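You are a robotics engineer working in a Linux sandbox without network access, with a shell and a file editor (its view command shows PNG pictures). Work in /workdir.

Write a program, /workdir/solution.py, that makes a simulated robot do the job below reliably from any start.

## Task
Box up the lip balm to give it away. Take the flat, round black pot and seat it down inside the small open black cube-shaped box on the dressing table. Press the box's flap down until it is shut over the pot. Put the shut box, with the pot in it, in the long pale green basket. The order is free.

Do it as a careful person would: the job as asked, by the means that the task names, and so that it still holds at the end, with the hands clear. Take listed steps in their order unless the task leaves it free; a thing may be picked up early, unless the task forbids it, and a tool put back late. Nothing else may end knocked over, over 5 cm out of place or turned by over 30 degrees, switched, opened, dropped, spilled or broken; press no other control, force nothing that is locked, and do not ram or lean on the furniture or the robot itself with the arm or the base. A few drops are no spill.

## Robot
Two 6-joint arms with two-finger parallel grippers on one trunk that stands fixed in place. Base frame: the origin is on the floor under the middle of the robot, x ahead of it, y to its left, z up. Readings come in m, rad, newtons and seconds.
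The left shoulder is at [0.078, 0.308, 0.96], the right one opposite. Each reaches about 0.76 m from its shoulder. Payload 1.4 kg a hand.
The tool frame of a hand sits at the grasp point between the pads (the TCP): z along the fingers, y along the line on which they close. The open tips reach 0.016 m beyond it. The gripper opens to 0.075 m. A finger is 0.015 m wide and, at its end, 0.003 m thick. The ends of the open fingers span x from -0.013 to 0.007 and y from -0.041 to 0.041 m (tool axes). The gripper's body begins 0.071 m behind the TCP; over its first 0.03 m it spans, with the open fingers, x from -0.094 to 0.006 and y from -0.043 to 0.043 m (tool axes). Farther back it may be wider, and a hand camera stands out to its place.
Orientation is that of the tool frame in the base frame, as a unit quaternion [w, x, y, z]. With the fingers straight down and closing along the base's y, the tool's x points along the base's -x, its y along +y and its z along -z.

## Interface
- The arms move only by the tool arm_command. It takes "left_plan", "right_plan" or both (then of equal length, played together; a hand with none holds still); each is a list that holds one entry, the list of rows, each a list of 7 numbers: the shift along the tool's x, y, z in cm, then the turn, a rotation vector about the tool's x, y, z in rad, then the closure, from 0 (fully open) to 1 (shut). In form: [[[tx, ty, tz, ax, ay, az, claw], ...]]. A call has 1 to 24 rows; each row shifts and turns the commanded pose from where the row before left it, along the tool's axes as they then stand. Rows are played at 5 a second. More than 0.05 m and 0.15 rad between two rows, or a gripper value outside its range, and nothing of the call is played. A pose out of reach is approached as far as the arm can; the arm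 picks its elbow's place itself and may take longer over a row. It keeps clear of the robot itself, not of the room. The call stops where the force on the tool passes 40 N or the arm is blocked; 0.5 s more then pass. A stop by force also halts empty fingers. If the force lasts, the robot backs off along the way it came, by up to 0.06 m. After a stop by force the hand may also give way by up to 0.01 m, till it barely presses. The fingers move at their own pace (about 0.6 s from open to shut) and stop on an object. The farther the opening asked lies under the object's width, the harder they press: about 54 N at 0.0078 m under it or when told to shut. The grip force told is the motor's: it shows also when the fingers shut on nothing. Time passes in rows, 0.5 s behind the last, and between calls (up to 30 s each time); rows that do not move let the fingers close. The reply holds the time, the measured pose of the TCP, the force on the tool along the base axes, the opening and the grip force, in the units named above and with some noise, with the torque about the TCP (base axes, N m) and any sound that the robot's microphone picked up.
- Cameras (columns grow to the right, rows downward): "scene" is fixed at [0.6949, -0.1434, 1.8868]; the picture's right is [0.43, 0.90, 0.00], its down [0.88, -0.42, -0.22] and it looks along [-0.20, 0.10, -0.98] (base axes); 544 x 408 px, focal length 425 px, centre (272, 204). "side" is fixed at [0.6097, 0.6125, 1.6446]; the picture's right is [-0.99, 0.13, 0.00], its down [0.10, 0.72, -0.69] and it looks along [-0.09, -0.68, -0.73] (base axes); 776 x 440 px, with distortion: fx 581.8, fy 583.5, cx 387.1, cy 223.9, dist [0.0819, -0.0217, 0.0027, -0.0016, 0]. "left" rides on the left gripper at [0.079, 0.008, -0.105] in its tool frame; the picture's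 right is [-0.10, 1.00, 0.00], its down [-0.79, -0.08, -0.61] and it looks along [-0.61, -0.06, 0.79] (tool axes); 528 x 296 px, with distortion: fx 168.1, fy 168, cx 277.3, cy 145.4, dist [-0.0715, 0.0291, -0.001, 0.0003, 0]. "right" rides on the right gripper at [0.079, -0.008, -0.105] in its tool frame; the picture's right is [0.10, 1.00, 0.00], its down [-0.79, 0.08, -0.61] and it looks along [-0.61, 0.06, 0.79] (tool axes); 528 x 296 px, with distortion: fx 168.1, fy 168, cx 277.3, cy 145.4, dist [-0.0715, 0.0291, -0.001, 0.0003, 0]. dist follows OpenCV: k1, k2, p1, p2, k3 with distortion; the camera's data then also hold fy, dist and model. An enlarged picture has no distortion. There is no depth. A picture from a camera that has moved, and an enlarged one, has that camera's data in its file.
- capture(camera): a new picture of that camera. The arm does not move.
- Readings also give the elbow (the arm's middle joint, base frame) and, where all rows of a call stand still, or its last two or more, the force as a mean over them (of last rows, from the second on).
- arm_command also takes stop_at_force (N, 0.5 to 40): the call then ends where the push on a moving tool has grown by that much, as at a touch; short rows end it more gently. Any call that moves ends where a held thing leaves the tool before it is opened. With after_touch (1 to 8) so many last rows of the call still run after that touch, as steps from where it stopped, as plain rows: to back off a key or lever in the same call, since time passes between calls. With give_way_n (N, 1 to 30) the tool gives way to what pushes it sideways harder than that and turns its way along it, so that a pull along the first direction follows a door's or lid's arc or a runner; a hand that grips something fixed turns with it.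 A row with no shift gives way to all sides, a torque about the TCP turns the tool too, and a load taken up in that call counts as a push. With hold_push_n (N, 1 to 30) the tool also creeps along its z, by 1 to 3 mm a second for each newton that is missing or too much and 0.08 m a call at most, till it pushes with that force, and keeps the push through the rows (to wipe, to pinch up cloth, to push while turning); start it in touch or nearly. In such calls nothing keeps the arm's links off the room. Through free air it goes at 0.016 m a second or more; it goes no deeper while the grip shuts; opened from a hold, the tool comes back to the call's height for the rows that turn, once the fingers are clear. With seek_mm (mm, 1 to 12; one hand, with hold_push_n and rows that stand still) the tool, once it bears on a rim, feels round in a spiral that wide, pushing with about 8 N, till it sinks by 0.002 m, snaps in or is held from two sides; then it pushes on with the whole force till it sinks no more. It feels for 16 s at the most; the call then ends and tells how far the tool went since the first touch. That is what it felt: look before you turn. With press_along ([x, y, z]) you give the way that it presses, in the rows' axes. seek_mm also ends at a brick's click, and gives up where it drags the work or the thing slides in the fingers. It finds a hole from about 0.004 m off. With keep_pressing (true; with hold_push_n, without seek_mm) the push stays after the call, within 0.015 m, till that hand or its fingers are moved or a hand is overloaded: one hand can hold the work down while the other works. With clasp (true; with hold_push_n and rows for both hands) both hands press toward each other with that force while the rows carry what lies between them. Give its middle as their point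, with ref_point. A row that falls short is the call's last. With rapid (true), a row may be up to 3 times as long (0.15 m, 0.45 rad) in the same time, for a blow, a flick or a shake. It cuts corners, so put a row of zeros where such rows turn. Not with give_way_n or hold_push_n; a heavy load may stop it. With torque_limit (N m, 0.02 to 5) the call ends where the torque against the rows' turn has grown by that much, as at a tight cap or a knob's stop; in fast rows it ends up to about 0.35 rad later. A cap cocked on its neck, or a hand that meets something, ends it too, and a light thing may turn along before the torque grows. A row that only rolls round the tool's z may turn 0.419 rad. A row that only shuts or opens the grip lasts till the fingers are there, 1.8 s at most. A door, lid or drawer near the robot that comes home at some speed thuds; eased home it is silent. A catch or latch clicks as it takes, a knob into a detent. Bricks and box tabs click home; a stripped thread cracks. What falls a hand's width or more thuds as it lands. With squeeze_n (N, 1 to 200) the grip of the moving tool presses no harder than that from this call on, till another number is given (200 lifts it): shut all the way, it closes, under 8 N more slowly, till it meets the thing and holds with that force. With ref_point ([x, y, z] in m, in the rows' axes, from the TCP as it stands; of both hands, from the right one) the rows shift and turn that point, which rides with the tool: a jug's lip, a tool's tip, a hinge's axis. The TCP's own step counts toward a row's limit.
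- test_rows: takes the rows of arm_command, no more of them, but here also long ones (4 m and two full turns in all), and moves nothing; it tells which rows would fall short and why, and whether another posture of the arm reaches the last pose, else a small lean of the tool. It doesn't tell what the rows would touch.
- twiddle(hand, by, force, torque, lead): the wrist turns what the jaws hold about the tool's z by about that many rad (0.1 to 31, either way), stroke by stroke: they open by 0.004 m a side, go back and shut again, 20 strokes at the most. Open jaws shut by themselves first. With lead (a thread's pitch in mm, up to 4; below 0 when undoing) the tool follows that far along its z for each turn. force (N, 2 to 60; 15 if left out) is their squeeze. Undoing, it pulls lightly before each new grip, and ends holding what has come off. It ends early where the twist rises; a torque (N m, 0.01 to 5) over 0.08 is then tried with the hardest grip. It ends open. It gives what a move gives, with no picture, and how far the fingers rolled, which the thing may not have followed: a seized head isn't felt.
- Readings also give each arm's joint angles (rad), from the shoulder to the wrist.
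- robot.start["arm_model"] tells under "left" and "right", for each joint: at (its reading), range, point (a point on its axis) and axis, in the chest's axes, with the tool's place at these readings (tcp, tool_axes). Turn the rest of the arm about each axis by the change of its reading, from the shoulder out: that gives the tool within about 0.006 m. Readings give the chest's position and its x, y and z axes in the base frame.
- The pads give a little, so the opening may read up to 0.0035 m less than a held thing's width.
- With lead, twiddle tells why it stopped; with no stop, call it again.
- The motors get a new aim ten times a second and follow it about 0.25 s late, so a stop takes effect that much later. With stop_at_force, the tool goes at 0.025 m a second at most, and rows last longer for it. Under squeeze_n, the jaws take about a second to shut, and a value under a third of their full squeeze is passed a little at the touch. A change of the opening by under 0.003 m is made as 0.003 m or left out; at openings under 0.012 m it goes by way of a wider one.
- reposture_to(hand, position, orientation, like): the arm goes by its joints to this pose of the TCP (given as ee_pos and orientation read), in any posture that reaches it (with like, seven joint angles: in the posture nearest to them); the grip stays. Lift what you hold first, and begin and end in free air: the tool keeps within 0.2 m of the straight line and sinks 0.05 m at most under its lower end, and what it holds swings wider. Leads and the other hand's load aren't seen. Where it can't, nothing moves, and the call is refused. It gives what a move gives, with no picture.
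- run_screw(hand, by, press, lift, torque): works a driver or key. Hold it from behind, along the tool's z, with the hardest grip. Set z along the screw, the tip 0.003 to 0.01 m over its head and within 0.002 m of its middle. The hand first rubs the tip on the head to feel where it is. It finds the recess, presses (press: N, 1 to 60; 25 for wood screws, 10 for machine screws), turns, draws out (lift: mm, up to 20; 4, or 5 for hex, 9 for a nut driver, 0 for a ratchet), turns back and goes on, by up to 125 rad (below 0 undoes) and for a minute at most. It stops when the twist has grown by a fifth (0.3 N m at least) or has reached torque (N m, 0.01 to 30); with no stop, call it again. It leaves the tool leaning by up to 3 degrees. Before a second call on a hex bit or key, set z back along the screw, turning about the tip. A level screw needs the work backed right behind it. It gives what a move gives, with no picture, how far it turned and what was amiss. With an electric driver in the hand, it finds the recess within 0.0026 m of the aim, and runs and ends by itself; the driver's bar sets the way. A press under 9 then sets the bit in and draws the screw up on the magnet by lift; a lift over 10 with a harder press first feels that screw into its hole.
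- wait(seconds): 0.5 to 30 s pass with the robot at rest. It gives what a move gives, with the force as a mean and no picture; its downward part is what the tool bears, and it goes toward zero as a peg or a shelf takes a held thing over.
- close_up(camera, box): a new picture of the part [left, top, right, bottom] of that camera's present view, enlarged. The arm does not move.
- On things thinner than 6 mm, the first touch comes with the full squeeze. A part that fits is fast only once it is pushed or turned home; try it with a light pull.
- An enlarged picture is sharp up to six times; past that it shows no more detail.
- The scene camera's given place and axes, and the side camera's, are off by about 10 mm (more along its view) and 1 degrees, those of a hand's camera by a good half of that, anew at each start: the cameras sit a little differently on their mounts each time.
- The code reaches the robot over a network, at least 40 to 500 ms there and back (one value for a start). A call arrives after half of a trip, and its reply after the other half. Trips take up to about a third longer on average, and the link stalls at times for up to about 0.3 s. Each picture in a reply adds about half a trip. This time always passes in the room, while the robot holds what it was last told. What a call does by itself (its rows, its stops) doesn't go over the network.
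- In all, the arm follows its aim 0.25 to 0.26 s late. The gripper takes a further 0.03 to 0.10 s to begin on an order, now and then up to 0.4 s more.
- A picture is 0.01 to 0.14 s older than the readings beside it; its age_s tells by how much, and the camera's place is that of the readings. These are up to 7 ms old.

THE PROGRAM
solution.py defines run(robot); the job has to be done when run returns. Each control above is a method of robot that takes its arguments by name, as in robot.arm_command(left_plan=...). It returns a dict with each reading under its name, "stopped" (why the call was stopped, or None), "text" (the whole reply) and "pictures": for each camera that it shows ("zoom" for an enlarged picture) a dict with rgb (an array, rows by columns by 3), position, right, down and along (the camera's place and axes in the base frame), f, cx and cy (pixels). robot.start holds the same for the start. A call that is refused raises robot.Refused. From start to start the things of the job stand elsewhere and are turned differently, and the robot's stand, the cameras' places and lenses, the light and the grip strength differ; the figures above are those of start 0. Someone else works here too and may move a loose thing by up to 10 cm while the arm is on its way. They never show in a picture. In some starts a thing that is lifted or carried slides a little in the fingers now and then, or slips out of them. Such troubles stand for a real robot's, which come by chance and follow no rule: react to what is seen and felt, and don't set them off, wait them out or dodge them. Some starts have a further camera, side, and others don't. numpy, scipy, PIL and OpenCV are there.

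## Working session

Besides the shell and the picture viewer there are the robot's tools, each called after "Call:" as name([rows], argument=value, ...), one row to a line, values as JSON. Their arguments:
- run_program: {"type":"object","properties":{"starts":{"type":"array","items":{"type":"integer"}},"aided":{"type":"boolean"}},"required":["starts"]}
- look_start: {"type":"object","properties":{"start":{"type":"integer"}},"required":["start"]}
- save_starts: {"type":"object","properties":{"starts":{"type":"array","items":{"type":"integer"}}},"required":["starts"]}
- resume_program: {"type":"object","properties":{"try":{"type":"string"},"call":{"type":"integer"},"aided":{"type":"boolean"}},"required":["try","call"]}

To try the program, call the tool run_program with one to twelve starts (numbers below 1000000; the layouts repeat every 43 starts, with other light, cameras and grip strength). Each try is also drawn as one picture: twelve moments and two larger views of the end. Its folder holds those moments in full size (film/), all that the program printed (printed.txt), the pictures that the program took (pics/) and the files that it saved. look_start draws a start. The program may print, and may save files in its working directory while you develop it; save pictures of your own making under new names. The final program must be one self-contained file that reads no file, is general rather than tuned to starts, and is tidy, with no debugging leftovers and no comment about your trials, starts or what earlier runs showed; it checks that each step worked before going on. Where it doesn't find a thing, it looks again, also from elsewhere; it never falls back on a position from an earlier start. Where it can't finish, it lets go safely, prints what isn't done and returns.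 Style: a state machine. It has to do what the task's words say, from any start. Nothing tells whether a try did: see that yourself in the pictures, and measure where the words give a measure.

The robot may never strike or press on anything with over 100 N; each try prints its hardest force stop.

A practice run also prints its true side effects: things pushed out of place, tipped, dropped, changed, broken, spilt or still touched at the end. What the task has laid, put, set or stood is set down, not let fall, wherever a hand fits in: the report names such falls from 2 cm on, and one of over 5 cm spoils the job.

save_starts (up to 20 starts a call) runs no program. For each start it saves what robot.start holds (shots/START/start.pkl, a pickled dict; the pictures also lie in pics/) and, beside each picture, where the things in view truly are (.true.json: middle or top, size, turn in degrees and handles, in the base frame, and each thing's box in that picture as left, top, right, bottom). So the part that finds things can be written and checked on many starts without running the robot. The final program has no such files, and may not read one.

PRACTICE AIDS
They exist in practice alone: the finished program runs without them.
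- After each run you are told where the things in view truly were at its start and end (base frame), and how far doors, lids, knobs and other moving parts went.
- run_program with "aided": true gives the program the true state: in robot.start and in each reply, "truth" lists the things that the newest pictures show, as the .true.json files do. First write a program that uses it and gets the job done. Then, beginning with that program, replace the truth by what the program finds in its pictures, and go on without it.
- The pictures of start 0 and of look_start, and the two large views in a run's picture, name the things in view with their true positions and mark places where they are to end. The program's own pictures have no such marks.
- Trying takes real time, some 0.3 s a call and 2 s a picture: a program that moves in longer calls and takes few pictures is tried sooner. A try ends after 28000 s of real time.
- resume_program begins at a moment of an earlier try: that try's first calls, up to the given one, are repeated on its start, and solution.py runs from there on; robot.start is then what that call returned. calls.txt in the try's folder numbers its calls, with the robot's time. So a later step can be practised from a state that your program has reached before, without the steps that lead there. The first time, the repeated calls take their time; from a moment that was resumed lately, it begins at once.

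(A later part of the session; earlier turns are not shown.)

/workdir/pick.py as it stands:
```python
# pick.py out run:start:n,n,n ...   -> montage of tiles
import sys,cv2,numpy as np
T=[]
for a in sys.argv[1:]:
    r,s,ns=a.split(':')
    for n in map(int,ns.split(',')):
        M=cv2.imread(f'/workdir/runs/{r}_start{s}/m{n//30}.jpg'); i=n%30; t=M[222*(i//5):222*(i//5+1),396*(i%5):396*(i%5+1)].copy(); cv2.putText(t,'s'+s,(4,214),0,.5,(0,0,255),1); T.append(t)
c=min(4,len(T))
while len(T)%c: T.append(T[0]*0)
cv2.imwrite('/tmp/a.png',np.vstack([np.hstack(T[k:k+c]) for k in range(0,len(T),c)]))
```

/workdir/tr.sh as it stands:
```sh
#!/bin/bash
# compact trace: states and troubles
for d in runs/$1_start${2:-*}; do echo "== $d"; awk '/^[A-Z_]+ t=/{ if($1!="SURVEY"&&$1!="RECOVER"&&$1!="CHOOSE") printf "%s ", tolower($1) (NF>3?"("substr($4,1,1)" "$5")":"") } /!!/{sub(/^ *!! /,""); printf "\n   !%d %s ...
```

Call:
run_program(starts=[40,42,38,1,7,14,50,61,72,83,94,105], aided=true)

```text
start 40: the program ran to its end; ended at 536 s after 259 calls; force stops 0; side effects: none; picture: runs/022_start40/film.png
truly, at the start (base frame, m): lip balm pot middle [0.63, 0.15, 0.764], turned -90.0 degrees; lip balm box middle [0.582, -0.12, 0.77], turned 39.0 degrees; lip balm box flap middle [0.565, -0.1, 0.813], turned to 105.0 degrees (shut 0.0, open 170.0); give away basket top [0.731, -0.191, 0.752], turned -94.0 degrees
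truly, at the end (base frame, m): lip balm pot middle [0.731, -0.266, 0.766], turned -149.0 degrees; lip balm box middle [0.73, -0.266, 0.773], turned 179.0 degrees; lip balm box flap middle [0.73, -0.266, 0.794], turned to -0.0 degrees (shut 0.0, open 170.0); give away basket top [0.731, -0.191, 0.752], turned -94.0 degrees; slim liquid lipstick wand cap middle [0.26, 0.744, 0.652], turned -9.0 degrees; slim liquid lipstick wand cap middle [0.242, 0.746, 0.651], turned 17.0 degrees; slim liquid lipstick wand cap middle [0.21, 0.75, 0.652], turned 0.0 degrees; slim liquid lipstick wand cap middle [0.25, 0.757, 0.652], turned -47.0 degrees; slim liquid lipstick wand cap middle [0.22, 0.762, 0.652], turned 35.0 degrees; slim liquid lipstick wand cap middle [0.17, 0.753, 0.652], turned -32.0 degrees; slim liquid lipstick wand cap middle [0.236, 0.768, 0.652], turned -83.0 degrees; lip palette box middle [0.291, 0.719, 0.64], turned 123.0 degrees; short liquid lipstick wand cap middle [0.185, 0.754, 0.64], turned 19.0 degrees; slim liquid lipstick wand cap middle [0.26, 0.78, 0.652], turned -41.0 degrees; slim liquid lipstick wand cap middle [0.243, 0.781, 0.652], turned 32.0 degrees; slim liquid lipstick wand cap middle [0.294, 0.779, 0.65], turned 50.0 degrees
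truly, parts that move: lip balm box flap turns from 0 (shut) to 170 (open) degrees: 105 at the start, -0 to 105.1 on the way, -0 at the end; lipstick carton flap turns from 0 (shut) to 170 (open) degrees: -0 at the start, -0 to -0 on the way, -0 at the end; lipstick bullet slides from 0 (shut) to 16 (open) mm: -0 at the start, -0 to -0 on the way, -0 at the end; lipstick twist barrel turns from 0 (shut) to 360 (open) degrees: -0 at the start, -0 to -0 on the way, -0 at the end; lipstick carton flap turns from 0 (shut) to 170 (open) degrees: -0 at the start, -0 to -0 on the way, -0 at the end; parcel scale tare button slides from 0 (shut) to 2 (open) mm: -0 at the start, -0 to -0 on the way, -0 at the end; right unit top drawer slides from 0 (shut) to 400 (open) mm: 0 at the start, 0 to 0 on the way, 0 at the end; cooler door turns from 0 (shut) to 115 (open) degrees: 0 at the start, 0 to 0 on the way, 0 at the end
setbacks 2 moves 1 delivered True calls 259

start 42: the program ran to its end; ended at 249 s after 131 calls; force stops 0; side effects: none; picture: runs/022_start42/film.png
truly, at the start (base frame, m): lip balm pot middle [0.63, 0.25, 0.764], turned -90.0 degrees; lip balm box middle [0.708, -0.015, 0.77], turned -91.0 degrees; lip balm box flap middle [0.734, -0.016, 0.813], turned to 105.0 degrees (shut 0.0, open 170.0); give away basket top [0.648, -0.302, 0.752], turned -71.0 degrees; give away basket middle [0.648, -0.302, 0.778], turned -71.0 degrees
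truly, at the end (base frame, m): lip balm pot middle [0.631, -0.256, 0.766], turned -157.0 degrees; lip balm box middle [0.631, -0.256, 0.773], turned -163.0 degrees; lip balm box flap middle [0.631, -0.256, 0.794], turned to -0.0 degrees (shut 0.0, open 170.0); give away basket top [0.648, -0.302, 0.752], turned -71.0 degrees
truly, parts that move: lip balm box flap turns from 0 (shut) to 170 (open) degrees: 105 at the start, -0 to 105 on the way, -0 at the end; parcel scale tare button slides from 0 (shut) to 2 (open) mm: -0 at the start, -0 to -0 on the way, -0 at the end; lipstick carton flap turns from 0 (shut) to 170 (open) degrees: -0 at the start, -0 to -0 on the way, -0 at the end; lipstick carton flap turns from 0 (shut) to 170 (open) degrees: -0 at the start, -0 to -0 on the way, -0 at the end; lipstick carton flap turns from 0 (shut) to 170 (open) degrees: -0 at the start, -0 to -0 on the way, -0 at the end; right unit top drawer slides from 0 (shut) to 400 (open) mm: 0 at the start, 0 to 0 on the way, 0 at the end; cooler door turns from 0 (shut) to 115 (open) degrees: 0 at the start, 0 to 0 on the way, 0 at the end; right unit second drawer slides from 0 (shut) to 400 (open) mm: 0 at the start, 0 to 0 on the way, 0 at the end
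setbacks 0 moves 1 delivered True calls 131

start 38: the program ran to its end; ended at 474 s after 217 calls; force stops 0; side effects: none; picture: runs/022_start38/film.png
truly, at the start (base frame, m): lip balm pot middle [0.63, 0.15, 0.764], turned -90.0 degrees; lip balm box middle [0.549, -0.182, 0.77], turned 118.0 degrees; lip balm box flap middle [0.526, -0.194, 0.813], turned to 105.0 degrees (shut 0.0, open 170.0); give away basket top [0.755, -0.34, 0.752], turned 44.0 degrees
truly, at the end (base frame, m): lip balm pot middle [0.702, -0.396, 0.766], turned 174.0 degrees; lip balm box middle [0.703, -0.397, 0.773], turned 136.0 degrees; lip balm box flap middle [0.703, -0.397, 0.794], turned to -0.0 degrees (shut 0.0, open 170.0); give away basket top [0.755, -0.34, 0.752], turned 44.0 degrees; slim liquid lipstick wand cap middle [0.242, 0.746, 0.651], turned 17.0 degrees; slim liquid lipstick wand cap middle [0.26, 0.744, 0.652], turned -9.0 degrees; slim liquid lipstick wand cap middle [0.21, 0.75, 0.652], turned 0.0 degrees; slim liquid lipstick wand cap middle [0.25, 0.757, 0.652], turned -47.0 degrees; slim liquid lipstick wand cap middle [0.17, 0.753, 0.652], turned -32.0 degrees; slim liquid lipstick wand cap middle [0.22, 0.762, 0.652], turned 35.0 degrees; slim liquid lipstick wand cap middle [0.236, 0.768, 0.652], turned -83.0 degrees; lip palette box middle [0.291, 0.719, 0.64], turned 123.0 degrees; short liquid lipstick wand cap middle [0.185, 0.754, 0.64], turned 19.0 degrees; slim liquid lipstick wand cap middle [0.26, 0.78, 0.652], turned -41.0 degrees; slim liquid lipstick wand cap middle [0.243, 0.781, 0.652], turned 32.0 degrees; slim liquid lipstick wand cap middle [0.294, 0.779, 0.65], turned 50.0 degrees
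truly, parts that move: lip balm box flap turns from 0 (shut) to 170 (open) degrees: 105 at the start, -0 to 105.1 on the way, -0 at the end; right unit top drawer slides from 0 (shut) to 400 (open) mm: 0 at the start, 0 to 0 on the way, 0 at the end; parcel scale tare button slides from 0 (shut) to 2 (open) mm: -0 at the start, -0 to -0 on the way, -0 at the end; cooler door turns from 0 (shut) to 115 (open) degrees: 0 at the start, 0 to 0 on the way, 0 at the end; right unit second drawer slides from 0 (shut) to 400 (open) mm: 0 at the start, 0 to 0 on the way, 0 at the end
setbacks 1 moves 1 delivered True calls 217

start 1: the program ran to its end; ended at 238 s after 126 calls; force stops 0; side effects: none; picture: runs/022_start1/film.png
truly, at the start (base frame, m): lip balm pot middle [0.68, 0.15, 0.764], turned -90.0 degrees; lip balm box middle [0.698, -0.189, 0.77], turned -15.0 degrees; lip balm box flap middle [0.705, -0.164, 0.813], turned to 105.0 degrees (shut 0.0, open 170.0); give away basket top [0.671, -0.408, 0.752], turned 7.0 degrees
truly, at the end (base frame, m): lip balm pot middle [0.6, -0.419, 0.766], turned 116.0 degrees; lip balm box middle [0.6, -0.419, 0.773], turned 106.0 degrees; lip balm box flap middle [0.6, -0.419, 0.794], turned to -0.0 degrees (shut 0.0, open 170.0); give away basket top [0.671, -0.408, 0.752], turned 7.0 degrees; slim liquid lipstick wand cap middle [0.26, 0.75, 0.652], turned 0.0 degrees; slim liquid lipstick wand cap middle [0.292, 0.746, 0.651], turned 17.0 degrees; slim liquid lipstick wand cap middle [0.31, 0.744, 0.652], turned -9.0 degrees; slim liquid lipstick wand cap middle [0.22, 0.753, 0.652], turned -32.0 degrees; slim liquid lipstick wand cap middle [0.3, 0.757, 0.652], turned -47.0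 degrees; slim liquid lipstick wand cap middle [0.27, 0.762, 0.652], turned 35.0 degrees; slim liquid lipstick wand cap middle [0.286, 0.768, 0.652], turned -83.0 degrees; short liquid lipstick wand cap middle [0.235, 0.754, 0.64], turned 19.0 degrees; lip palette box middle [0.341, 0.719, 0.64], turned 123.0 degrees; balm pot lid middle [0.6, -0.419, 0.776], turned 116.0 degrees; slim liquid lipstick wand cap middle [0.293, 0.781, 0.652], turned 32.0 degrees; slim liquid lipstick wand cap middle [0.31, 0.78, 0.652], turned -41.0 degrees
truly, parts that move: lip balm box flap turns from 0 (shut) to 170 (open) degrees: 105 at the start, -0 to 105 on the way, -0 at the end; lipstick carton flap turns from 0 (shut) to 170 (open) degrees: -0 at the start, -0 to -0 on the way, -0 at the end; parcel scale tare button slides from 0 (shut) to 2 (open) mm: -0 at the start, -0 to -0 on the way, -0 at the end; right unit top drawer slides from 0 (shut) to 400 (open) mm: 0 at the start, 0 to 0 on the way, 0 at the end; lipstick carton flap turns from 0 (shut) to 170 (open) degrees: -0 at the start, -0 to -0 on the way, -0 at the end; lipstick carton flap turns from 0 (shut) to 170 (open) degrees: -0 at the start, -0 to -0 on the way, -0 at the end; right unit second drawer slides from 0 (shut) to 400 (open) mm: 0 at the start, 0 to 0 on the way, 0 at the end
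setbacks 0 moves 1 delivered True calls 126

start 7: the program ran to its end; ended at 268 s after 128 calls; force stops 0; side effects: none; picture: runs/022_start7/film.png
truly, at the start (base frame, m): lip balm pot middle [0.63, 0.25, 0.764], turned -90.0 degrees; lip balm box middle [0.577, -0.031, 0.77], turned 159.0 degrees; lip balm box flap middle [0.568, -0.056, 0.813], turned to 105.0 degrees (shut 0.0, open 170.0); give away basket top [0.676, -0.291, 0.752], turned -162.0 degrees
truly, at the end (base frame, m): lip balm pot middle [0.606, -0.315, 0.766], turned 128.0 degrees; lip balm box middle [0.607, -0.314, 0.773], turned 117.0 degrees; lip balm box flap middle [0.607, -0.314, 0.794], turned to -0.0 degrees (shut 0.0, open 170.0); give away basket top [0.676, -0.291, 0.752], turned -162.0 degrees; balm pot lid middle [0.606, -0.315, 0.776], turned 128.0 degrees
truly, parts that move: lip balm box flap turns from 0 (shut) to 170 (open) degrees: 105 at the start, -0 to 105.2 on the way, -0 at the end; parcel scale tare button slides from 0 (shut) to 2 (open) mm: -0 at the start, -0 to -0 on the way, -0 at the end; lipstick carton flap turns from 0 (shut) to 170 (open) degrees: -0 at the start, -0 to -0 on the way, -0 at the end; lipstick carton flap turns from 0 (shut) to 170 (open) degrees: -0 at the start, -0 to -0 on the way, -0 at the end; right unit top drawer slides from 0 (shut) to 400 (open) mm: 0 at the start, 0 to 0 on the way, 0 at the end; cooler door turns from 0 (shut) to 115 (open) degrees: 0 at the start, 0 to 0 on the way, 0 at the end; right unit second drawer slides from 0 (shut) to 400 (open) mm: 0 at the start, 0 to 0 on the way, 0 at the end
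setbacks 0 moves 1 delivered True calls 128

start 14: the program ran to its end; ended at 264 s after 124 calls; force stops 0; side effects: none; picture: runs/022_start14/film.png
truly, at the start (base frame, m): lip balm pot middle [0.63, 0.25, 0.764], turned -90.0 degrees; lip balm box middle [0.625, 0.05, 0.77], turned -45.0 degrees; lip balm box flap middle [0.644, 0.069, 0.813], turned to 105.0 degrees (shut 0.0, open 170.0); give away basket top [0.684, -0.161, 0.752], turned -173.0 degrees
truly, at the end (base frame, m): lip balm pot middle [0.611, -0.172, 0.766], turned -170.0 degrees; lip balm box middle [0.61, -0.172, 0.773], turned -173.0 degrees; lip balm box flap middle [0.61, -0.172, 0.794], turned to -0.0 degrees (shut 0.0, open 170.0); give away basket top [0.684, -0.161, 0.752], turned -173.0 degrees
truly, parts that move: lip balm box flap turns from 0 (shut) to 170 (open) degrees: 105 at the start, -0 to 105 on the way, -0 at the end; lipstick carton flap turns from 0 (shut) to 170 (open) degrees: -0 at the start, -0 to -0 on the way, -0 at the end; lipstick carton flap turns from 0 (shut) to 170 (open) degrees: -0 at the start, -0 to -0 on the way, -0 at the end; parcel scale tare button slides from 0 (shut) to 2 (open) mm: -0 at the start, -0 to -0 on the way, -0 at the end; right unit top drawer slides from 0 (shut) to 400 (open) mm: 0 at the start, 0 to 0 on the way, 0 at the end; cooler door turns from 0 (shut) to 115 (open) degrees: 0 at the start, 0 to 0 on the way, 0 at the end; right unit second drawer slides from 0 (shut) to 400 (open) mm: 0 at the start, 0 to 0 on the way, 0 at the end
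setbacks 0 moves 1 delivered True calls 124

start 50: the program ran to its end; ended at 260 s after 128 calls; force stops 0; side effects: none; picture: runs/022_start50/film.png
truly, at the start (base frame, m): lip balm pot middle [0.63, 0.25, 0.764], turned -90.0 degrees; lip balm box middle [0.577, -0.031, 0.77], turned 159.0 degrees; lip balm box flap middle [0.568, -0.056, 0.813], turned to 105.0 degrees (shut 0.0, open 170.0); give away basket top [0.676, -0.291, 0.752], turned -162.0 degrees
truly, at the end (base frame, m): lip balm pot middle [0.603, -0.313, 0.766], turned 117.0 degrees; lip balm box middle [0.602, -0.314, 0.773], turned 108.0 degrees; lip balm box flap middle [0.602, -0.314, 0.794], turned to -0.0 degrees (shut 0.0, open 170.0); give away basket top [0.676, -0.291, 0.752], turned -162.0 degrees; balm pot lid middle [0.603, -0.313, 0.776], turned 117.0 degrees
truly, parts that move: lip balm box flap turns from 0 (shut) to 170 (open) degrees: 105 at the start, -0 to 105.1 on the way, -0 at the end; parcel scale tare button slides from 0 (shut) to 2 (open) mm: -0 at the start, -0 to -0 on the way, -0 at the end; lipstick carton flap turns from 0 (shut) to 170 (open) degrees: -0 at the start, -0 to -0 on the way, -0 at the end; lipstick carton flap turns from 0 (shut) to 170 (open) degrees: -0 at the start, -0 to -0 on the way, -0 at the end; right unit top drawer slides from 0 (shut) to 400 (open) mm: 0 at the start, 0 to 0 on the way, 0 at the end; cooler door turns from 0 (shut) to 115 (open) degrees: 0 at the start, 0 to 0 on the way, 0 at the end; right unit second drawer slides from 0 (shut) to 400 (open) mm: 0 at the start, 0 to 0 on the way, 0 at the end
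setbacks 0 moves 1 delivered True calls 128

start 61: the program ran to its end; ended at 260 s after 135 calls; force stops 0; side effects: none; picture: runs/022_start61/film.png
truly, at the start (base frame, m): lip balm pot middle [0.68, 0.2, 0.764], turned -90.0 degrees; lip balm box middle [0.763, -0.089, 0.77], turned -72.0 degrees; lip balm box flap middle [0.788, -0.081, 0.813], turned to 105.0 degrees (shut 0.0, open 170.0); give away basket top [0.738, -0.276, 0.752], turned -151.0 degrees
truly, at the end (base frame, m): lip balm pot middle [0.695, -0.303, 0.766], turned 140.0 degrees; lip balm box middle [0.694, -0.303, 0.773], turned 129.0 degrees; lip balm box flap middle [0.694, -0.303, 0.794], turned to -0.0 degrees (shut 0.0, open 170.0); give away basket top [0.741, -0.276, 0.752], turned -151.0 degrees; slim liquid lipstick wand cap middle [0.292, 0.796, 0.651], turned 17.0 degrees; slim liquid lipstick wand cap middle [0.26, 0.8, 0.652], turned 0.0 degrees; slim liquid lipstick wand cap middle [0.31, 0.794, 0.652], turned -9.0 degrees; slim liquid lipstick wand cap middle [0.22, 0.803, 0.652], turned -32.0 degrees
truly, parts that move: lip balm box flap turns from 0 (shut) to 170 (open) degrees: 105 at the start, -0 to 105 on the way, -0 at the end; parcel scale tare button slides from 0 (shut) to 2 (open) mm: -0 at the start, -0 to -0 on the way, -0 at the end; right unit top drawer slides from 0 (shut) to 400 (open) mm: 0 at the start, 0 to 0 on the way, 0 at the end; lipstick carton flap turns from 0 (shut) to 170 (open) degrees: -0 at the start, -0 to -0 on the way, -0 at the end; lipstick carton flap turns from 0 (shut) to 170 (open) degrees: -0 at the start, -0 to -0 on the way, -0 at the end; lipstick carton flap turns from 0 (shut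) to 170 (open) degrees: -0 at the start, -0 to -0 on the way, -0 at the end; cooler door turns from 0 (shut) to 115 (open) degrees: 0 at the start, 0 to 0 on the way, 0 at the end; right unit second drawer slides from 0 (shut) to 400 (open) mm: 0 at the start, 0 to 0 on the way, 0 at the end
setbacks 0 moves 1 delivered True calls 135

start 72: the program ran to its end; ended at 300 s after 134 calls; force stops 0; side effects: none; picture: runs/022_start72/film.png
truly, at the start (base frame, m): lip balm pot middle [0.58, 0.2, 0.764], turned -90.0 degrees; lip balm box middle [0.643, -0.083, 0.77], turned -19.0 degrees; lip balm box flap middle [0.651, -0.058, 0.813], turned to 105.0 degrees (shut 0.0, open 170.0); give away basket top [0.62, -0.303, 0.752], turned -42.0 degrees; give away basket middle [0.62, -0.303, 0.778], turned -42.0 degrees; balm pot lid middle [0.58, 0.2, 0.774], turned -90.0 degrees; keep basket middle [0.58, 0.2, 0.778], turned -90.0 degrees
truly, at the end (base frame, m): lip balm pot middle [0.587, -0.271, 0.766], turned -123.0 degrees; lip balm box middle [0.586, -0.27, 0.773], turned -130.0 degrees; lip balm box flap middle [0.586, -0.27, 0.794], turned to -0.0 degrees (shut 0.0, open 170.0); give away basket top [0.62, -0.303, 0.752], turned -42.0 degrees; slim liquid lipstick wand cap middle [0.21, 0.794, 0.652], turned -9.0 degrees; slim liquid lipstick wand cap middle [0.192, 0.796, 0.651], turned 17.0 degrees; slim liquid lipstick wand cap middle [0.2, 0.807, 0.652], turned -47.0 degrees; slim liquid lipstick wand cap middle [0.16, 0.8, 0.652], turned 0.0 degrees; lip palette box middle [0.241, 0.769, 0.64], turned 123.0 degrees
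truly, parts that move: lip balm box flap turns from 0 (shut) to 170 (open) degrees: 105 at the start, -0 to 105.1 on the way, -0 at the end; parcel scale tare button slides from 0 (shut) to 2 (open) mm: -0 at the start, -0 to -0 on the way, -0 at the end; right unit top drawer slides from 0 (shut) to 400 (open) mm: 0 at the start, 0 to 0 on the way, 0 at the end; cooler door turns from 0 (shut) to 115 (open) degrees: 0 at the start, 0 to 0 on the way, 0 at the end; right unit second drawer slides from 0 (shut) to 400 (open) mm: 0 at the start, 0 to 0 on the way, 0 at the end
setbacks 0 moves 1 delivered True calls 134

start 83: the program ran to its end; ended at 262 s after 134 calls; force stops 0; side effects: none; picture: runs/022_start83/film.png
truly, at the start (base frame, m): lip balm pot middle [0.63, 0.15, 0.764], turned -90.0 degrees; lip balm box middle [0.582, -0.12, 0.77], turned 39.0 degrees; lip balm box flap middle [0.565, -0.1, 0.813], turned to 105.0 degrees (shut 0.0, open 170.0); give away basket top [0.731, -0.191, 0.752], turned -94.0 degrees; slim liquid lipstick wand cap middle [0.26, 0.744, 0.652], turned -9.0 degrees; slim liquid lipstick wand cap middle [0.242, 0.746, 0.651], turned 17.0 degrees; slim liquid lipstick wand cap middle [0.25, 0.757, 0.652], turned -47.0 degrees; slim liquid lipstick wand cap middle [0.21, 0.75, 0.652], turned 0.0 degrees; lip palette box middle [0.291, 0.719, 0.64], turned 123.0 degrees
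truly, at the end (base frame, m): lip balm pot middle [0.728, -0.269, 0.766], turned -173.0 degrees; lip balm box middle [0.728, -0.269, 0.773], turned 177.0 degrees; lip balm box flap middle [0.728, -0.269, 0.794], turned to -0.0 degrees (shut 0.0, open 170.0); give away basket top [0.732, -0.191, 0.752], turned -93.0 degrees; slim liquid lipstick wand cap middle [0.242, 0.746, 0.651], turned 17.0 degrees; slim liquid lipstick wand cap middle [0.26, 0.744, 0.652], turned -9.0 degrees; slim liquid lipstick wand cap middle [0.21, 0.75, 0.652], turned 0.0 degrees; slim liquid lipstick wand cap middle [0.25, 0.757, 0.652], turned -47.0 degrees; slim liquid lipstick wand cap middle [0.17, 0.753, 0.652], turned -32.0 degrees; slim liquid lipstick wand cap middle [0.22, 0.762, 0.652], turned 35.0 degrees; slim liquid lipstick wand cap middle [0.236, 0.768, 0.652], turned -83.0 degrees; lip palette box middle [0.291, 0.719, 0.64], turned 123.0 degrees; short liquid lipstick wand cap middle [0.185, 0.754, 0.64], turned 19.0 degrees; slim liquid lipstick wand cap middle [0.26, 0.78, 0.652], turned -41.0 degrees; slim liquid lipstick wand cap middle [0.243, 0.781, 0.652], turned 32.0 degrees; slim liquid lipstick wand cap middle [0.294, 0.779, 0.65], turned 50.0 degrees
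truly, parts that move: lip balm box flap turns from 0 (shut) to 170 (open) degrees: 105 at the start, -0 to 105 on the way, -0 at the end; lipstick carton flap turns from 0 (shut) to 170 (open) degrees: -0 at the start, -0 to -0 on the way, -0 at the end; lipstick carton flap turns from 0 (shut) to 170 (open) degrees: -0 at the start, -0 to -0 on the way, -0 at the end; parcel scale tare button slides from 0 (shut) to 2 (open) mm: -0 at the start, -0 to -0 on the way, -0 at the end; right unit top drawer slides from 0 (shut) to 400 (open) mm: 0 at the start, 0 to 0 on the way, 0 at the end; cooler door turns from 0 (shut) to 115 (open) degrees: 0 at the start, 0 to 0 on the way, 0 at the end; right unit second drawer slides from 0 (shut) to 400 (open) mm: 0 at the start, 0 to 0 on the way, 0 at the end
setbacks 0 moves 1 delivered True calls 134

start 94: the program ran to its end; ended at 204 s after 112 calls; force stops 0; side effects: none; picture: runs/022_start94/film.png
truly, at the start (base frame, m): lip balm pot middle [0.63, 0.25, 0.764], turned -90.0 degrees; lip balm box middle [0.648, -0.042, 0.77], turned 31.0 degrees; lip balm box flap middle [0.634, -0.02, 0.813], turned to 105.0 degrees (shut 0.0, open 170.0); give away basket top [0.589, -0.322, 0.752], turned 85.0 degrees; give away basket middle [0.589, -0.322, 0.778], turned 85.0 degrees
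truly, at the end (base frame, m): lip balm pot middle [0.63, 0.25, 0.764], turned -90.0 degrees; lip balm box middle [0.768, -0.03, 0.77], turned 19.0 degrees; lip balm box flap middle [0.76, -0.009, 0.814], turned to 92.7 degrees (shut 0.0, open 170.0); give away basket top [0.589, -0.322, 0.752], turned 85.0 degrees; give away basket middle [0.589, -0.322, 0.778], turned 85.0 degrees
truly, parts that move: lip balm box flap turns from 0 (shut) to 170 (open) degrees: 105 at the start, 92.7 to 105 on the way, 92.7 at the end; parcel scale tare button slides from 0 (shut) to 2 (open) mm: -0 at the start, -0 to -0 on the way, -0 at the end; right unit top drawer slides from 0 (shut) to 400 (open) mm: 0 at the start, 0 to 0 on the way, 0 at the end; lipstick carton flap turns from 0 (shut) to 170 (open) degrees: -0 at the start, -0 to -0 on the way, -0 at the end; cooler door turns from 0 (shut) to 115 (open) degrees: 0 at the start, 0 to 0 on the way, 0 at the end; lipstick carton flap turns from 0 (shut) to 170 (open) degrees: -0 at the start, -0 to -0 on the way, -0 at the end; lipstick twist barrel turns from 0 (shut) to 360 (open) degrees: -0 at the start, -0 to -0 on the way, -0 at the end; lipstick carton flap turns from 0 (shut) to 170 (open) degrees: -0 at the start, -0 to -0 on the way, -0 at the end
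setbacks 10 moves 0 delivered False calls 112

start 105: the program ran to its end; ended at 505 s after 205 calls; force stops 0; side effects: none; picture: runs/022_start105/film.png
truly, at the start (base frame, m): lip balm pot middle [0.58, 0.2, 0.764], turned -90.0 degrees; lip balm box middle [0.675, 0.012, 0.77], turned 27.0 degrees; lip balm box flap middle [0.663, 0.035, 0.813], turned to 105.0 degrees (shut 0.0, open 170.0); give away basket top [0.597, -0.207, 0.752], turned -155.0 degrees; give away basket middle [0.597, -0.207, 0.778], turned -155.0 degrees
truly, at the end (base frame, m): lip balm pot middle [0.555, -0.232, 0.766], turned 124.0 degrees; lip balm box middle [0.556, -0.231, 0.773], turned 116.0 degrees; lip balm box flap middle [0.556, -0.231, 0.794], turned to -0.0 degrees (shut 0.0, open 170.0); give away basket top [0.598, -0.207, 0.752], turned -155.0 degrees; slim liquid lipstick wand cap middle [0.21, 0.794, 0.652], turned -9.0 degrees; slim liquid lipstick wand cap middle [0.192, 0.796, 0.651], turned 17.0 degrees; lip palette box middle [0.241, 0.769, 0.64], turned 123.0 degrees; slim liquid lipstick wand cap middle [0.2, 0.807, 0.652], turned -47.0 degrees
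truly, parts that move: lip balm box flap turns from 0 (shut) to 170 (open) degrees: 105 at the start, -0 to 105 on the way, -0 at the end; lipstick carton flap turns from 0 (shut) to 170 (open) degrees: -0 at the start, -0 to -0 on the way, -0 at the end; lipstick carton flap turns from 0 (shut) to 170 (open) degrees: -0 at the start, -0 to -0 on the way, -0 at the end; parcel scale tare button slides from 0 (shut) to 2 (open) mm: -0 at the start, -0 to -0 on the way, -0 at the end; lipstick carton flap turns from 0 (shut) to 170 (open) degrees: -0 at the start, -0 to -0 on the way, -0 at the end; right unit top drawer slides from 0 (shut) to 400 (open) mm: 0 at the start, 0 to 0 on the way, 0 at the end; cooler door turns from 0 (shut) to 115 (open) degrees: 0 at the start, 0 to 0 on the way, 0 at the end; right unit second drawer slides from 0 (shut) to 400 (open) mm: 0 at the start, 0 to 0 on the way, 0 at the end
setbacks 2 moves 2 delivered True calls 205
```

```bash
cd /workdir; ./tr.sh 022; head -60 runs/022_start94/out.txt | cut -c1-230; grep -h lookout runs/022_*/out.txt | head -50
```

```text
== runs/022_start1
get_bearings move_box(r 15.4) fetch_pot(l 0.3) seat_pot shut_flap(r 0.7) deliver(r 2.1) finish Done: the pot is in the shut box, and the box is in the green basket.
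== runs/022_start105
get_bearings move_box(r 13.6) move_box(r 3.2) 
   !50 Unseen in take: the right camera does not find the box
get_bearings move_box(r 4.6) fetch_pot(l 0.0) 
   !106 Slipped in take: the left arm was stopped: stopped in row 7 (left hand): the held thing left the tool; the commanded pose is now t
fetch_pot(l 0.0) seat_pot shut_flap(l 0.3) deliver(r 1.6) finish Done: the pot is in the shut box, and the box is in the green basket.
== runs/022_start14
get_bearings move_box(r 7.1) fetch_pot(l 0.0) seat_pot shut_flap(r 0.5) deliver(r 4.1) finish Done: the pot is in the shut box, and the box is in the green basket.
== runs/022_start38
get_bearings move_box(r 7.5) 
   !33 Trouble in feel_load: the box is not held properly
get_bearings move_box(r 9.5) fetch_pot(l 3.2) seat_pot shut_flap(r 0.2) deliver(r 2.0) finish Done: the pot is in the shut box, and the box is in the green basket.
== runs/022_start40
get_bearings move_box(r 9.4) fetch_pot(l 1.3) seat_pot 
   !141 Trouble in seat_pot: the pot does not go into the box
fetch_pot(l 1.6) seat_pot shut_flap(r 0.3) deliver(r 1.2) 
   !224 Slipped in deliver: the right arm was stopped: stopped in row 5 (right hand): the held thing left the tool; the commanded pose is 
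deliver(r 1.0) finish Done: the pot is in the shut box, and the box is in the green basket.
== runs/022_start42
get_bearings move_box(r 5.2) fetch_pot(l 0.0) seat_pot shut_flap(l 0.4) deliver(r 0.5) finish Done: the pot is in the shut box, and the box is in the green basket.
== runs/022_start50
get_bearings move_box(r 6.4) fetch_pot(l 0.2) seat_pot shut_flap(r 0.3) deliver(r 1.4) finish Done: the pot is in the shut box, and the box is in the green basket.
== runs/022_start61
get_bearings move_box(r 10.6) fetch_pot(l 0.2) seat_pot shut_flap(r 0.8) deliver(r 3.5) finish Done: the pot is in the shut box, and the box is in the green basket.
== runs/022_start7
get_bearings move_box(r 5.5) fetch_pot(l 0.2) seat_pot shut_flap(r 0.4) deliver(r 1.3) finish Done: the pot is in the shut box, and the box is in the green basket.
== runs/022_start72
get_bearings move_box(r 6.3) fetch_pot(l 0.0) seat_pot shut_flap(l 0.3) deliver(r 0.7) finish Done: the pot is in the shut box, and the box is in the green basket.
== runs/022_start83
get_bearings move_box(r 10.0) fetch_pot(l 1.2) seat_pot shut_flap(r 0.2) deliver(r 1.2) finish Done: the pot is in the shut box, and the box is in the green basket.
== runs/022_start94
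get_bearings move_box(r 15.0) 
   !28 Unseen in take: the right camera does not find the box
get_bearings move_box(r 41.5) 
   !62 Trouble in take: the fingers missed the box
get_bearings 
   !85 Trouble in choose: there is no way to work on the box

   !95 Trouble in choose: there is no way to work on the box

give_up Not done: put the pot in the box; shut the flap; put the box in the green basket
SURVEY t=0 real=0 
    filled 0.287
    filled 0.056
    #0 scene 0.37 0.20 0.32 0.38 0.41 0.42 0.18 hits 68 fl 3 sd [1.5 2.7 4.5]
    #1 scene 1.28 1.09 1.02 0.66 1.04 0.90 0.30 hits 190 fl 105 sd [0.5 0.6 2.9]
    #2 scene 0.16 0.10 0.10 0.16 0.21 0.19 1.09 hits 117 fl 0 sd [0.4 1.6 3.5]
  pot [626.3 238.  752. ] box (array([641.8, -47.8, 750. ]), 121, 105, array([92. , 54.5, 54.2, -2.4])) packed False shut False | pot=([0.63, 0.25, 0.764], -90.0, 0) box=([0.648, -0.042, 0.77], 31.0, 0) flap=105.0
GET_BEARINGS t=6 real=10 
    #3 cal right 0.43 0.81 0.81 0.81 0.39 hits 200 fl 0 sd [0.7 0.3 0.2]
    #4 r box 1.17 0.79 0.81 0.54 hits 143 fl 106 sd [0.3 0.7 0.5]
      miss [-2.2 -3.6 -5.9  2.5  0.6 -0. ] yaw 121
    #5 cal left 0.94 0.94 0.94 0.94 0.94 hits 227 fl 0 sd [0.6 0.3 0.2]
    #6 l box 1.11 hits 144 fl 105 sd [0.5 0.3 0.6]
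      miss [ 15.8 -12.6 -14.6   1.9  -3.6   2. ] yaw 121
SURVEY t=35 real=30 
    filled 0.050
    #7 scene 0.13 0.11 0.17 0.15 0.16 0.37 0.18 hits 60 fl 4 sd [1.8 3.1 5.2]
    #8 scene 1.26 1.09 1.03 0.66 1.03 0.91 0.29 hits 187 fl 105 sd [0.5 0.6 2.8]
    #9 scene 0.15 0.07 0.10 0.15 0.20 0.19 1.09 hits 117 fl 0 sd [0.5 1.6 3.5]
  pot [626.3 238.  752. ] box (array([641.8, -47.8, 750. ]), 121, 105, array([91.1, 54.1, 54.5, -1.9])) packed False shut False | pot=([0.63, 0.25, 0.764], -90.0, 0) box=([0.648, -0.042, 0.77], 31.0, 0) flap=105.0
CHOOSE t=35 real=36 
MOVE_BOX t=35 real=45 right 15.0 w=0.001
    #10 r box 1.14 hits 184 fl 105 sd [0.2 0.4 0.3]
      miss [ 0.1 -0.8  0.4  0.3  0.2  0.1] yaw 121
  take box p50 sw9 tip [-21.1  -4.   32. ]
      lookout p48 sw10 tip [-10.9 -31.2  97.3] low 14
    #11 r box 0.01 hits 1 fl 105 sd [12.7 16.   9.9]
  !! Unseen in take: the right camera does not find the box
RECOVER t=54 real=59 
SURVEY t=54 real=59 
    filled 0.044
    #12 scene 0.15 0.13 0.16 0.18 0.14 0.34 0.21 hits 56 fl 4 sd [1.6 3.  5.1]
    #13 scene 1.01 0.99 0.84 0.33 0.95 0.81 0.29 hits 149 fl 105 sd [0.6 0.9 3.1]
    #14 scene 0.17 0.09 0.11 0.17 0.22 0.22 1.07 hits 115 fl 0 sd [0.4 1.6 3.4]
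    #15 scene - - - - - - - 
  pot [626.3 238.  752. ] box (array([733.2, -37.7, 750. ]), 156, 105, array([56.5, 49.8, 30.2,  7.8])) packed False shut False | pot=([0.63, 0.25, 0.764], -90.0, 0) box=([0.741, -0.031, 0.77], 66.0, 0) flap=105.0
GET_BEARINGS t=62 real=73 
    #16 r box 1.12 0.60 0.52 0.72 hits 129 fl 105 sd [0.5 0.4 0.5]
      miss [-5.1 -4.8 -7.5  1.9 -0.7 -0.2] yaw 156
    #17 l box 1.00 hits 134 fl 103 sd [0.9 0.3 0.6]
      miss [  2.6 -20.6 -21.8  -0.   -3.4   2.6] yaw 156
SURVEY t=96 real=104 
    filled 0.279
    filled 0.043
    #18 scene 0.34 0.20 0.31 0.36 0.39 0.38 0.20 hits 75 fl 0 sd [3.6 2.  5.9]
    #19 scene 0.84 0.48 0.94 0.95 0.92 0.77 0.29 hits 127 fl 103 sd [0.7 0.6 2.7]
    #20 scene 0.16 0.11 0.11 0.16 0.20 0.20 1.07 hits 115 fl 0 sd [0.4 1.6 3.4]
  pot [626.3 238.  752. ] box (array([733.6, -37.7, 750. ]), 156, 103, array([ 51.9,  48.3,  31.2, -17.5])) packed False shut False | pot=([0.63, 0.25, 0.764], -90.0, 0) box=([0.741, -0.031, 0.77], 66.0, 0) flap=105.0
CHOOSE t=96 real=110 
MOVE_BOX t=96 real=112 right 41.5 w=0.0432
    #21 r box 1.12 hits 173 fl 105 sd [0.3 0.3 0.3]
      miss [-0.5  0.3 -0.4  0.3  0.1  0.2] yaw 156
  take box p65 sw-16 tip [13.   7.5 35. ]
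      lookout p53 sw-17 tip [-59.3  -5.7 100.4] low 16
    #22 r box 0.98 hits 202 fl 105 sd [0.2 0.1 0.2]
      miss [ 0.3 -3.5  1.  -0.4  0.2  0.1] yaw 156
    #23 r box 0.88 hits 199 fl 105 sd [0.2 0.1 0.1]
      miss [-1.4 -0.2 -0.4 -0.1 -0.1 -0.1] yaw 156
      settle True [ 0.1 -0.6  2.3] calls 0
      grip moved hand [ 0.1 -0.6 -1.7]
      lookout p52 sw51 tip [-33.4 -49.4 106.3] low 23
      lookout p48 sw0 tip [-0.6  0.1 92.4] low 66
      lookout p42 sw35 tip [ 0.6  0.3 61.2] low 19
      lookout p53 sw0 tip [-13.2 -30.3  97.4] low 14
      lookout p27 sw2 tip [-12.4  -7.2  98. ] low 15
      lookout p42 sw48 tip [ -7.6 -20.2 106.2] low 23
      lookout p33 sw0 tip [-0.5  0.1 62.1] low 35
      lookout p33 sw0 tip [-0.5  0.1 62.1] low 35
      lookout p27 sw26 tip [ 0.6  0.4 68. ] low 26
      lookout p52 sw14 tip [-10.1 -10.3  98.3] low 15
      lookout p38 sw0 tip [-0.6  0.1 62.2] low 35
      lookout p32 sw30 tip [ 0.6  0.3 67.1] low 25
      lookout p31 sw-76 tip [ 5.  36.5 94. ] low 11
      lookout p37 sw-3 tip [ 0.7  0.  98.2] low 15
      lookout p44 sw10 tip [-15.6   1.5  77.5] low 51
      lookout p52 sw-20 tip [ 0.5  0.2 67.3] low 25
      lookout p46 sw-75 tip [-8.9 11.8 98.1] low 14
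      lookout p44 sw10 tip [-15.7   0.6  92.5] low 66
      lookout p44 sw10 tip [-15.7   0.8  92.5] low 66
      lookout p47 sw-9 tip [ 8.4  1.9 61.3] low 19
      lookout p47 sw-4 tip [ 0.6  0.2 67.3] low 25
      lookout p53 sw-27 tip [-52.5   0.9 106.4] low 23
      lookout p33 sw0 tip [-0.6  0.  62.1] low 35
      lookout p32 sw27 tip [ 0.6  0.4 68.1] low 26
      lookout p46 sw-52 tip [-2.1 24.  97.2] low 14
      lookout p38 sw0 tip [-0.6  0.  62.2] low 35
      lookout p32 sw16 tip [ 0.6  0.3 61.1] low 19
      lookout p53 sw4 tip [-42.  -14.6  97.4] low 14
      lookout p43 sw0 tip [-0.6  0.1 77.3] low 50
      lookout p52 sw33 tip [ 4.6  7.1 67.3] low 25
      lookout p41 sw-52 tip [-20.   30.7 109.1] low 26
      lookout p38 sw0 tip [-0.6  0.1 62.2] low 35
      lookout p32 sw13 tip [ 0.6  0.3 61.1] low 19
      lookout p42 sw41 tip [-10.4 -20.  112.2] low 29
      lookout p33 sw0 tip [-0.5  0.1 62.1] low 35
      lookout p22 sw26 tip [ 0.6  0.4 61. ] low 19
      lookout p41 sw-69 tip [ 0.6  0.2 83.1] low -1
      lookout p48 sw21 tip [-30.6  -2.6 122.4] low 96
      lookout p47 sw-4 tip [ 0.6  0.2 67.3] low 25
      lookout p48 sw10 tip [-10.9 -31.2  97.3] low 14
      lookout p53 sw-17 tip [-59.3  -5.7 100.4] low 16
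```

```bash
cd /workdir && sed -n 60,100p runs/022_start94/out.txt | cut -c1-230; sed -n 20,42p runs/022_start38/out.txt | cut -c1-230;  sed -n 48,141p runs/022_start40/out.txt | cut -c1-200; python3 pick.py 022:94:21,22,23,24,25,27 022:38:8,9,10,11,12
```

```text
      grip moved hand [ 0.1 -0.6 -1.7]
      grip moved hand [-0.  -0.1 -0.1]
  !! Trouble in take: the fingers missed the box
RECOVER t=129 real=140 
SURVEY t=129 real=140 
    filled 0.036
    filled 0.037
    #24 scene 0.17 0.13 0.16 0.18 0.15 0.35 0.23 hits 57 fl 4 sd [1.5 2.9 4.8]
    #25 scene 1.13 1.02 0.72 0.59 0.71 0.48 0.22 hits 178 fl 93 sd [0.5 0.7 2.6]
    #26 scene 0.16 0.09 0.11 0.16 0.18 0.20 1.05 hits 112 fl 0 sd [0.4 1.6 3.5]
    #27 scene 1.17 0.62 0.59 0.35 0.72 0.62 0.34 hits 172 fl 93 sd [0.6 0.7 2.7]
  pot [626.3 238.  752. ] box (array([759.3, -36.6, 750. ]), 109, 105, array([ 71.7,  30.4,  30.4, -20.1])) packed False shut False | pot=([0.63, 0.25, 0.764], -90.0, 0) box=([0.768, -0.03, 0.77], 19.0, 0) flap=92.7
GET_BEARINGS t=142 real=160 
    #28 r box 0.98 0.76 0.87 0.58 hits 141 fl 92 sd [0.6 0.9 0.5]
      miss [  5.4  -5.1 -14.3   1.8   0.4   0.7] yaw 109
    #29 l box 1.25 hits 155 fl 93 sd [0.3 1.2 0.6]
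      miss [ 28.5 -17.9 -12.9   1.6  -2.9   1.7] yaw 109
SURVEY t=180 real=190 
    filled 0.279
    filled 0.036
    #30 scene 0.33 0.26 0.34 0.24 0.38 0.40 0.16 hits 64 fl 4 sd [1.5 2.6 4.4]
    #31 scene 1.11 1.00 1.02 0.84 0.71 0.98 0.28 hits 175 fl 93 sd [0.5 0.7 2.4]
    #32 scene 0.13 0.19 0.15 0.15 0.22 0.21 1.09 hits 117 fl 0 sd [0.4 1.6 3.5]
  pot [626.3 238.  752. ] box (array([759.3, -36.7, 750. ]), 109, 93, array([68. , 51.2, 50.8, 19.5])) packed False shut False | pot=([0.63, 0.25, 0.764], -90.0, 0) box=([0.768, -0.03, 0.77], 19.0, 0) flap=92.7
CHOOSE t=180 real=198 
  !! Trouble in choose: there is no way to work on the box
RECOVER t=180 real=198 
SURVEY t=180 real=198 
    filled 0.279
    filled 0.037
    #33 scene 0.30 0.29 0.37 0.27 0.37 0.37 0.21 hits 66 fl 87 sd [1.7 3.2 5.3]
    #34 scene 1.09 0.97 1.02 0.94 0.72 0.99 0.23 hits 172 fl 93 sd [0.5 0.7 2.4]
    #35 scene 0.13 0.21 0.16 0.14 0.19 0.21 1.07 hits 115 fl 0 sd [0.4 1.6 3.5]
  pot [626.3 238.  752. ] box (array([759.3, -36.7, 750. ]), 109, 93, array([67.1, 49.9, 50.8, 23.4])) packed False shut False | pot=([0.63, 0.25, 0.764], -90.0, 0) box=([0.768, -0.03, 0.77], 19.0, 0) flap=92.7
CHOOSE t=180 real=206 
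  !! Trouble in choose: there is no way to work on the box
RECOVER t=180 real=206 
SURVEY t=180 real=206 
    filled 0.279
    filled 0.036
    #36 scene 0.33 0.28 0.36 0.27 0.38 0.38 0.12 hits 61 fl 3 sd [1.5 2.7 4.6]
    #8 r box 1.09 hits 173 fl 106 sd [0.5 0.1 0.5]
      miss [-0.7 -0.5 -1.2 -0.4 -0.4  0.3] yaw -152
  take box p30 sw-73 tip [-21.1   0.   29. ]
      lookout p31 sw-76 tip [ 5.  36.5 94. ] low 11
    #9 r box 1.14 hits 209 fl 105 sd [0.1 0.2 0.2]
      miss [ 1.5 -0.6  0.6 -0.8  0.2 -0.6] yaw -152
    #10 r box 0.06 hits 11 fl 105 sd [ 1.5 15.9  1.3]
      settle False [-1.   0.1 -2. ] calls 1
      grip moved hand [ 0.4  0.5 -3.5]
      grip moved hand [0. 0. 0.]
  let_go at [ 561.4 -205.6  817.8] in box [ 2.5 -0.7 67.8]
    #11 feel_load 0.10 0.09 0.10 0.10 0.08 0.10 0.07 0.10 hits 18 fl 105 sd [1.8 4.7 1.7]
    #12 feel_load 0.13 0.10 0.13 0.13 0.11 0.12 0.09 0.11 hits 23 fl 105 sd [0.6 2.3 1.2]
  !! Trouble in feel_load: the box is not held properly
RECOVER t=84 real=84 
SURVEY t=84 real=84 
    filled 0.013
    filled 0.013
    #13 scene 1.34 0.42 0.97 1.18 1.07 1.11 0.17 hits 237 fl 105 sd [0.2 0.8 1.6]
    #14 scene 0.04 0.03 0.04 0.03 0.05 0.05 0.94 hits 126 fl 0 sd [0.5 0.7 3.5]
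    #15 scene 0.41 1.04 1.17 1.30 1.15 1.11 - hits 205 fl 105 sd [0.2 0.8 1.6]
  pot [643.  131.9 752. ] box (array([ 594.9, -261.6,  750. ]), -179, 105, array([78.9, 26.6, 36.3, 59.5])) packed False shut False | pot=([0.63, 0.15, 0.764], -90.0, 0) box=([0.579, -0.237, 0.77], 91.0, 0) flap=105.0
GET_BEARINGS t=93 real=101 
    #17 l box 1.21 hits 232 fl 105 sd [0.3 0.2 0.3]
      miss [ 0.5  1.6 -0.5 -0.9  1.2 -0. ] yaw -75
    #18 l pot 0.93 hits 142 fl 0 sd [0.6 0.2 0.4]
      miss [ 2.8  3.  -3.   0.  -0.7 -0. ] yaw -0
  take pot p50 sw10 tip [-1.5  0.1 12. ]
      lookout p44 sw10 tip [-15.7   0.6  92.5] low 66
    #19 l pot 0.94 hits 164 fl 0 sd [0.4 0.1 0.2]
      miss [-0.5 -1.7  0.3  0.3 -0.   0. ] yaw -0
      settle True [1.8 1.6 0.9] calls 0
      grip moved hand [-0.   0.6 -0.9]
    #20 held 0.86 0.87 0.15 0.15 hits 116 fl 0 sd [0.6 0.2 0.1]
      slid [-0.2 -0.6  2.1 -0.5 -0.4 -0. ] tip [ 0.5  0.5 11.2] pitch 50 w 36.2 pot=([0.628, 0.149, 0.818], -89.0, 2) box=([0.552, -0.125, 0.77], -165.0, 0) flap=105.0
SEAT_POT t=150 real=178 
  over_box p50 sw-20 hinge rel -15
    #21 held 0.53 0.07 0.53 0.06 hits 71 fl 0 sd [0.9 0.2 0.2]
      slid [ 1.1  0.5 -1.4  0.7  3.8  0. ] tip [-1.4  0.1 12.5] pitch 54 w 36.2 pot=([0.554, -0.121, 0.881], -146.0, 4) box=([0.552, -0.125, 0.77], -165.0, 0) flap=105.0
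  over_box p54 sw-20 hinge rel -15
    #22 l box 0.94 hits 137 fl 106 sd [0.4 0.2 0.2]
      miss [ 0.1 -3.4  3.7 -0.2  0.3  0. ] yaw -75
  over_box p54 sw-20 hinge rel -15
    #23 l box 0.99 hits 158 fl 106 sd [0.4 0.2 0.2]
      miss [ 2.1 -2.3  0.2  0.3 -0.8  0. ] yaw -75
      settle False [-0.2  0.2 -2.1] calls 5
    #24 l box 0.99 hits 158 fl 106 sd [0.4 0.2 0.2]
      miss [-0.4  0.7  0.   0.1 -0.4 -0. ] yaw -75
      settle False [0.2 0.3 2.1] calls 1
    #25 l box 0.98 hits 163 fl 106 sd [0.4 0.2 0.2]
      miss [ 0.3  0.2  0.   0.1 -0.9  0.1] yaw -75
      settle True [0.2 0.6 2. ] calls 0
      dip 25.2 lead 18 [ 0.  -0.8 39.5] False
      dip 3.4 lead 15 [ 1.2  0.5 39.4] False
      dip 3.2 lead 19 [ 1.4  0.3 39.4] False
      dip 3.3 lead 22 [ 2.   0.6 39.3] False
    #26 l box 0.99 hits 153 fl 106 sd [0.5 0.2 0.2]
      lowered False [ 0.3 -0.1 39.8] box moved [ 2.1  1.8 -0.6  0.1  0.1 -0.2] pot=([0.553, -0.124, 0.803], -147.0, 4) box=([0.555, -0.127, 0.77], -165.0, 0) flap=105.0
  over_box p54 sw-20 hinge rel -15
    #27 held 0.48 0.50 0.32 0.06 hits 65 fl 0 sd [0.9 0.1 0.3]
    #28 held 0.51 0.50 0.08 0.10 hits 69 fl 0 sd [0.9 0.1 0.1]
      slid [ 0.1 -0.1 -0.5  0.9  0.7 -0. ] tip [-1.7  0.4 13. ] pitch 54 w 36.2 pot=([0.547, -0.121, 0.923], -144.0, 10) box=([0.555, -0.127, 0.77], -165.0, 0) flap=105.0
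  over_box p54 sw-20 hinge rel -15
    #29 l box 0.95 hits 161 fl 107 sd [0.4 0.2 0.2]
      miss [ 1.2  3.8 -0.3 -0.1  0.4 -0. ] yaw -75
  over_box p54 sw-20 hinge rel -15
    #30 l box 0.95 hits 153 fl 106 sd [0.4 0.2 0.2]
      miss [ 0.6 -0.   0.2 -0.1 -0.7 -0.2] yaw -75
      settle False [-0.3  0.1 -1. ] calls 3
    #31 l box 0.99 hits 156 fl 106 sd [0.4 0.2 0.2]
      miss [ 0.4 -0.4 -0.2 -0.1 -0.2 -0. ] yaw -75
      settle True [-0.5 -0.4 -0.6] calls 0
      dip 18.3 lead 19 [-0.3 -0.3 40.6] False
      dip 5.5 lead 18 [ 0.5  1.1 40.1] False
      dip 4.6 lead 22 [ 1.   1.2 40.1] False
      dip 4.5 lead 24 [ 1.4  1.8 39.8] False
    #32 l box 0.99 hits 150 fl 105 sd [0.4 0.2 0.2]
      lowered False [ 0.1  0.8 40.4] box moved [ 2.6  0.6 -0.6 -0.  -0.  -0.5] pot=([0.556, -0.125, 0.804], -146.0, 7) box=([0.557, -0.129, 0.77], -166.0, 0) flap=105.0
  over_box p54 sw-20 hinge rel -15
    #33 held 0.49 0.52 0.11 0.11 hits 67 fl 0 sd [1.  0.1 0.3]
      slid [-0.   0.1  2.6 -0.3  1.2  0. ] tip [-1.9  0.3 10.5] pitch 56 w 36.2 pot=([0.549, -0.121, 0.881], -146.0, 9) box=([0.557, -0.129, 0.77], -166.0, 0) flap=105.0
  over_box p56 sw-20 hinge rel -15
    #34 l box 0.95 hits 135 fl 106 sd [0.4 0.2 0.2]
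      miss [ 3.4 -0.5  0.3  0.1  0.4 -0.7] yaw -75
  over_box p56 sw-20 hinge rel -16
    #35 l box 0.97 hits 154 fl 107 sd [0.4 0.2 0.2]
      miss [ 0.   0.2  0.2  0.2 -0.4  0.1] yaw -76
      settle False [-0.1 -0.2  0.8] calls 5
    #36 l box 0.99 hits 159 fl 107 sd [0.4 0.2 0.2]
      miss [ 0.1  0.4 -0.2  0.1 -0.5  0. ] yaw -75
      settle True [-0.3  0.1  1. ] calls 0
      dip 22.4 lead 21 [ 1.   0.5 42.8] False
      dip 9.4 lead 27 [ 1.8  1.2 42.5] False
      dip 8.9 lead 33 [ 2.6  2.5 42.4] False
      dip 8.7 lead 38 [ 3.5  3.  41.9] False
    #37 l box 1.00 hits 148 fl 107 sd [0.4 0.2 0.2]
      lowered False [ 0.8  0.5 43.3] box moved [ 3.4  1.9 -0.8  0.1 -0.2 -0.2] pot=([0.558, -0.128, 0.804], -145.0, 8) box=([0.56, -0.132, 0.77], -166.0, 0) flap=105.1
  over_box p56 sw-20 hinge rel -16
    #38 held 0.57 0.05 0.44 0.10 hits 75 fl 0 sd [1.  0.1 0.2]
      slid [ 0.   0.  -0.6 -0.5  2.1 -0. ] tip [-2.3  0.2 11. ] pitch 58 w 36.2 pot=([0.55, -0.125, 0.879], -145.0, 10) box=([0.56, -0.132, 0.77], -166.0, 0) flap=105.1
  over_box p58 sw-20 hinge rel -16
    #39 l box 0.97 hits 133 fl 106 sd [0.4 0.2 0.2]
      miss [ 3.2  1.7 -0.1 -0.2  0.6 -0.6] yaw -76
  over_box p58 sw-20 hinge rel -16
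    #40 l box 0.89 hits 144 fl 107 sd [0.4 0.2 0.2]
      miss [-0.8  2.2  0.1  0.3 -0.7  0.4] yaw -76
      settle False [ 0.5 -0.7  0.3] calls 5
    #41 l box 0.98 hits 158 fl 107 sd [0.4 0.2 0.2]
      miss [-0.   0.1 -0.4  0.2 -0.5  0.3] yaw -76
      settle True [ 0.6 -0.5  0.5] calls 0
      dip 22.5 lead 20 [ 1.7  1.8 43.5] False
      dip 10.7 lead 25 [ 3.3  2.1 43.1] False
      dip 9.9 lead 27 [ 5.   3.8 42.8] False
      dip 9.4 lead 34 [ 5.9  4.6 42.7] False
    #42 l box 0.99 hits 145 fl 106 sd [0.4 0.2 0.2]
      lowered False [ 0.6  1.5 43.5] box moved [ 5.   3.2 -0.5 -0.   0.1 -0.5] pot=([0.564, -0.132, 0.804], -145.0, 10) box=([0.565, -0.137, 0.77], -167.0, 0) flap=105.1
  !! Trouble in seat_pot: the pot does not go into the box
```

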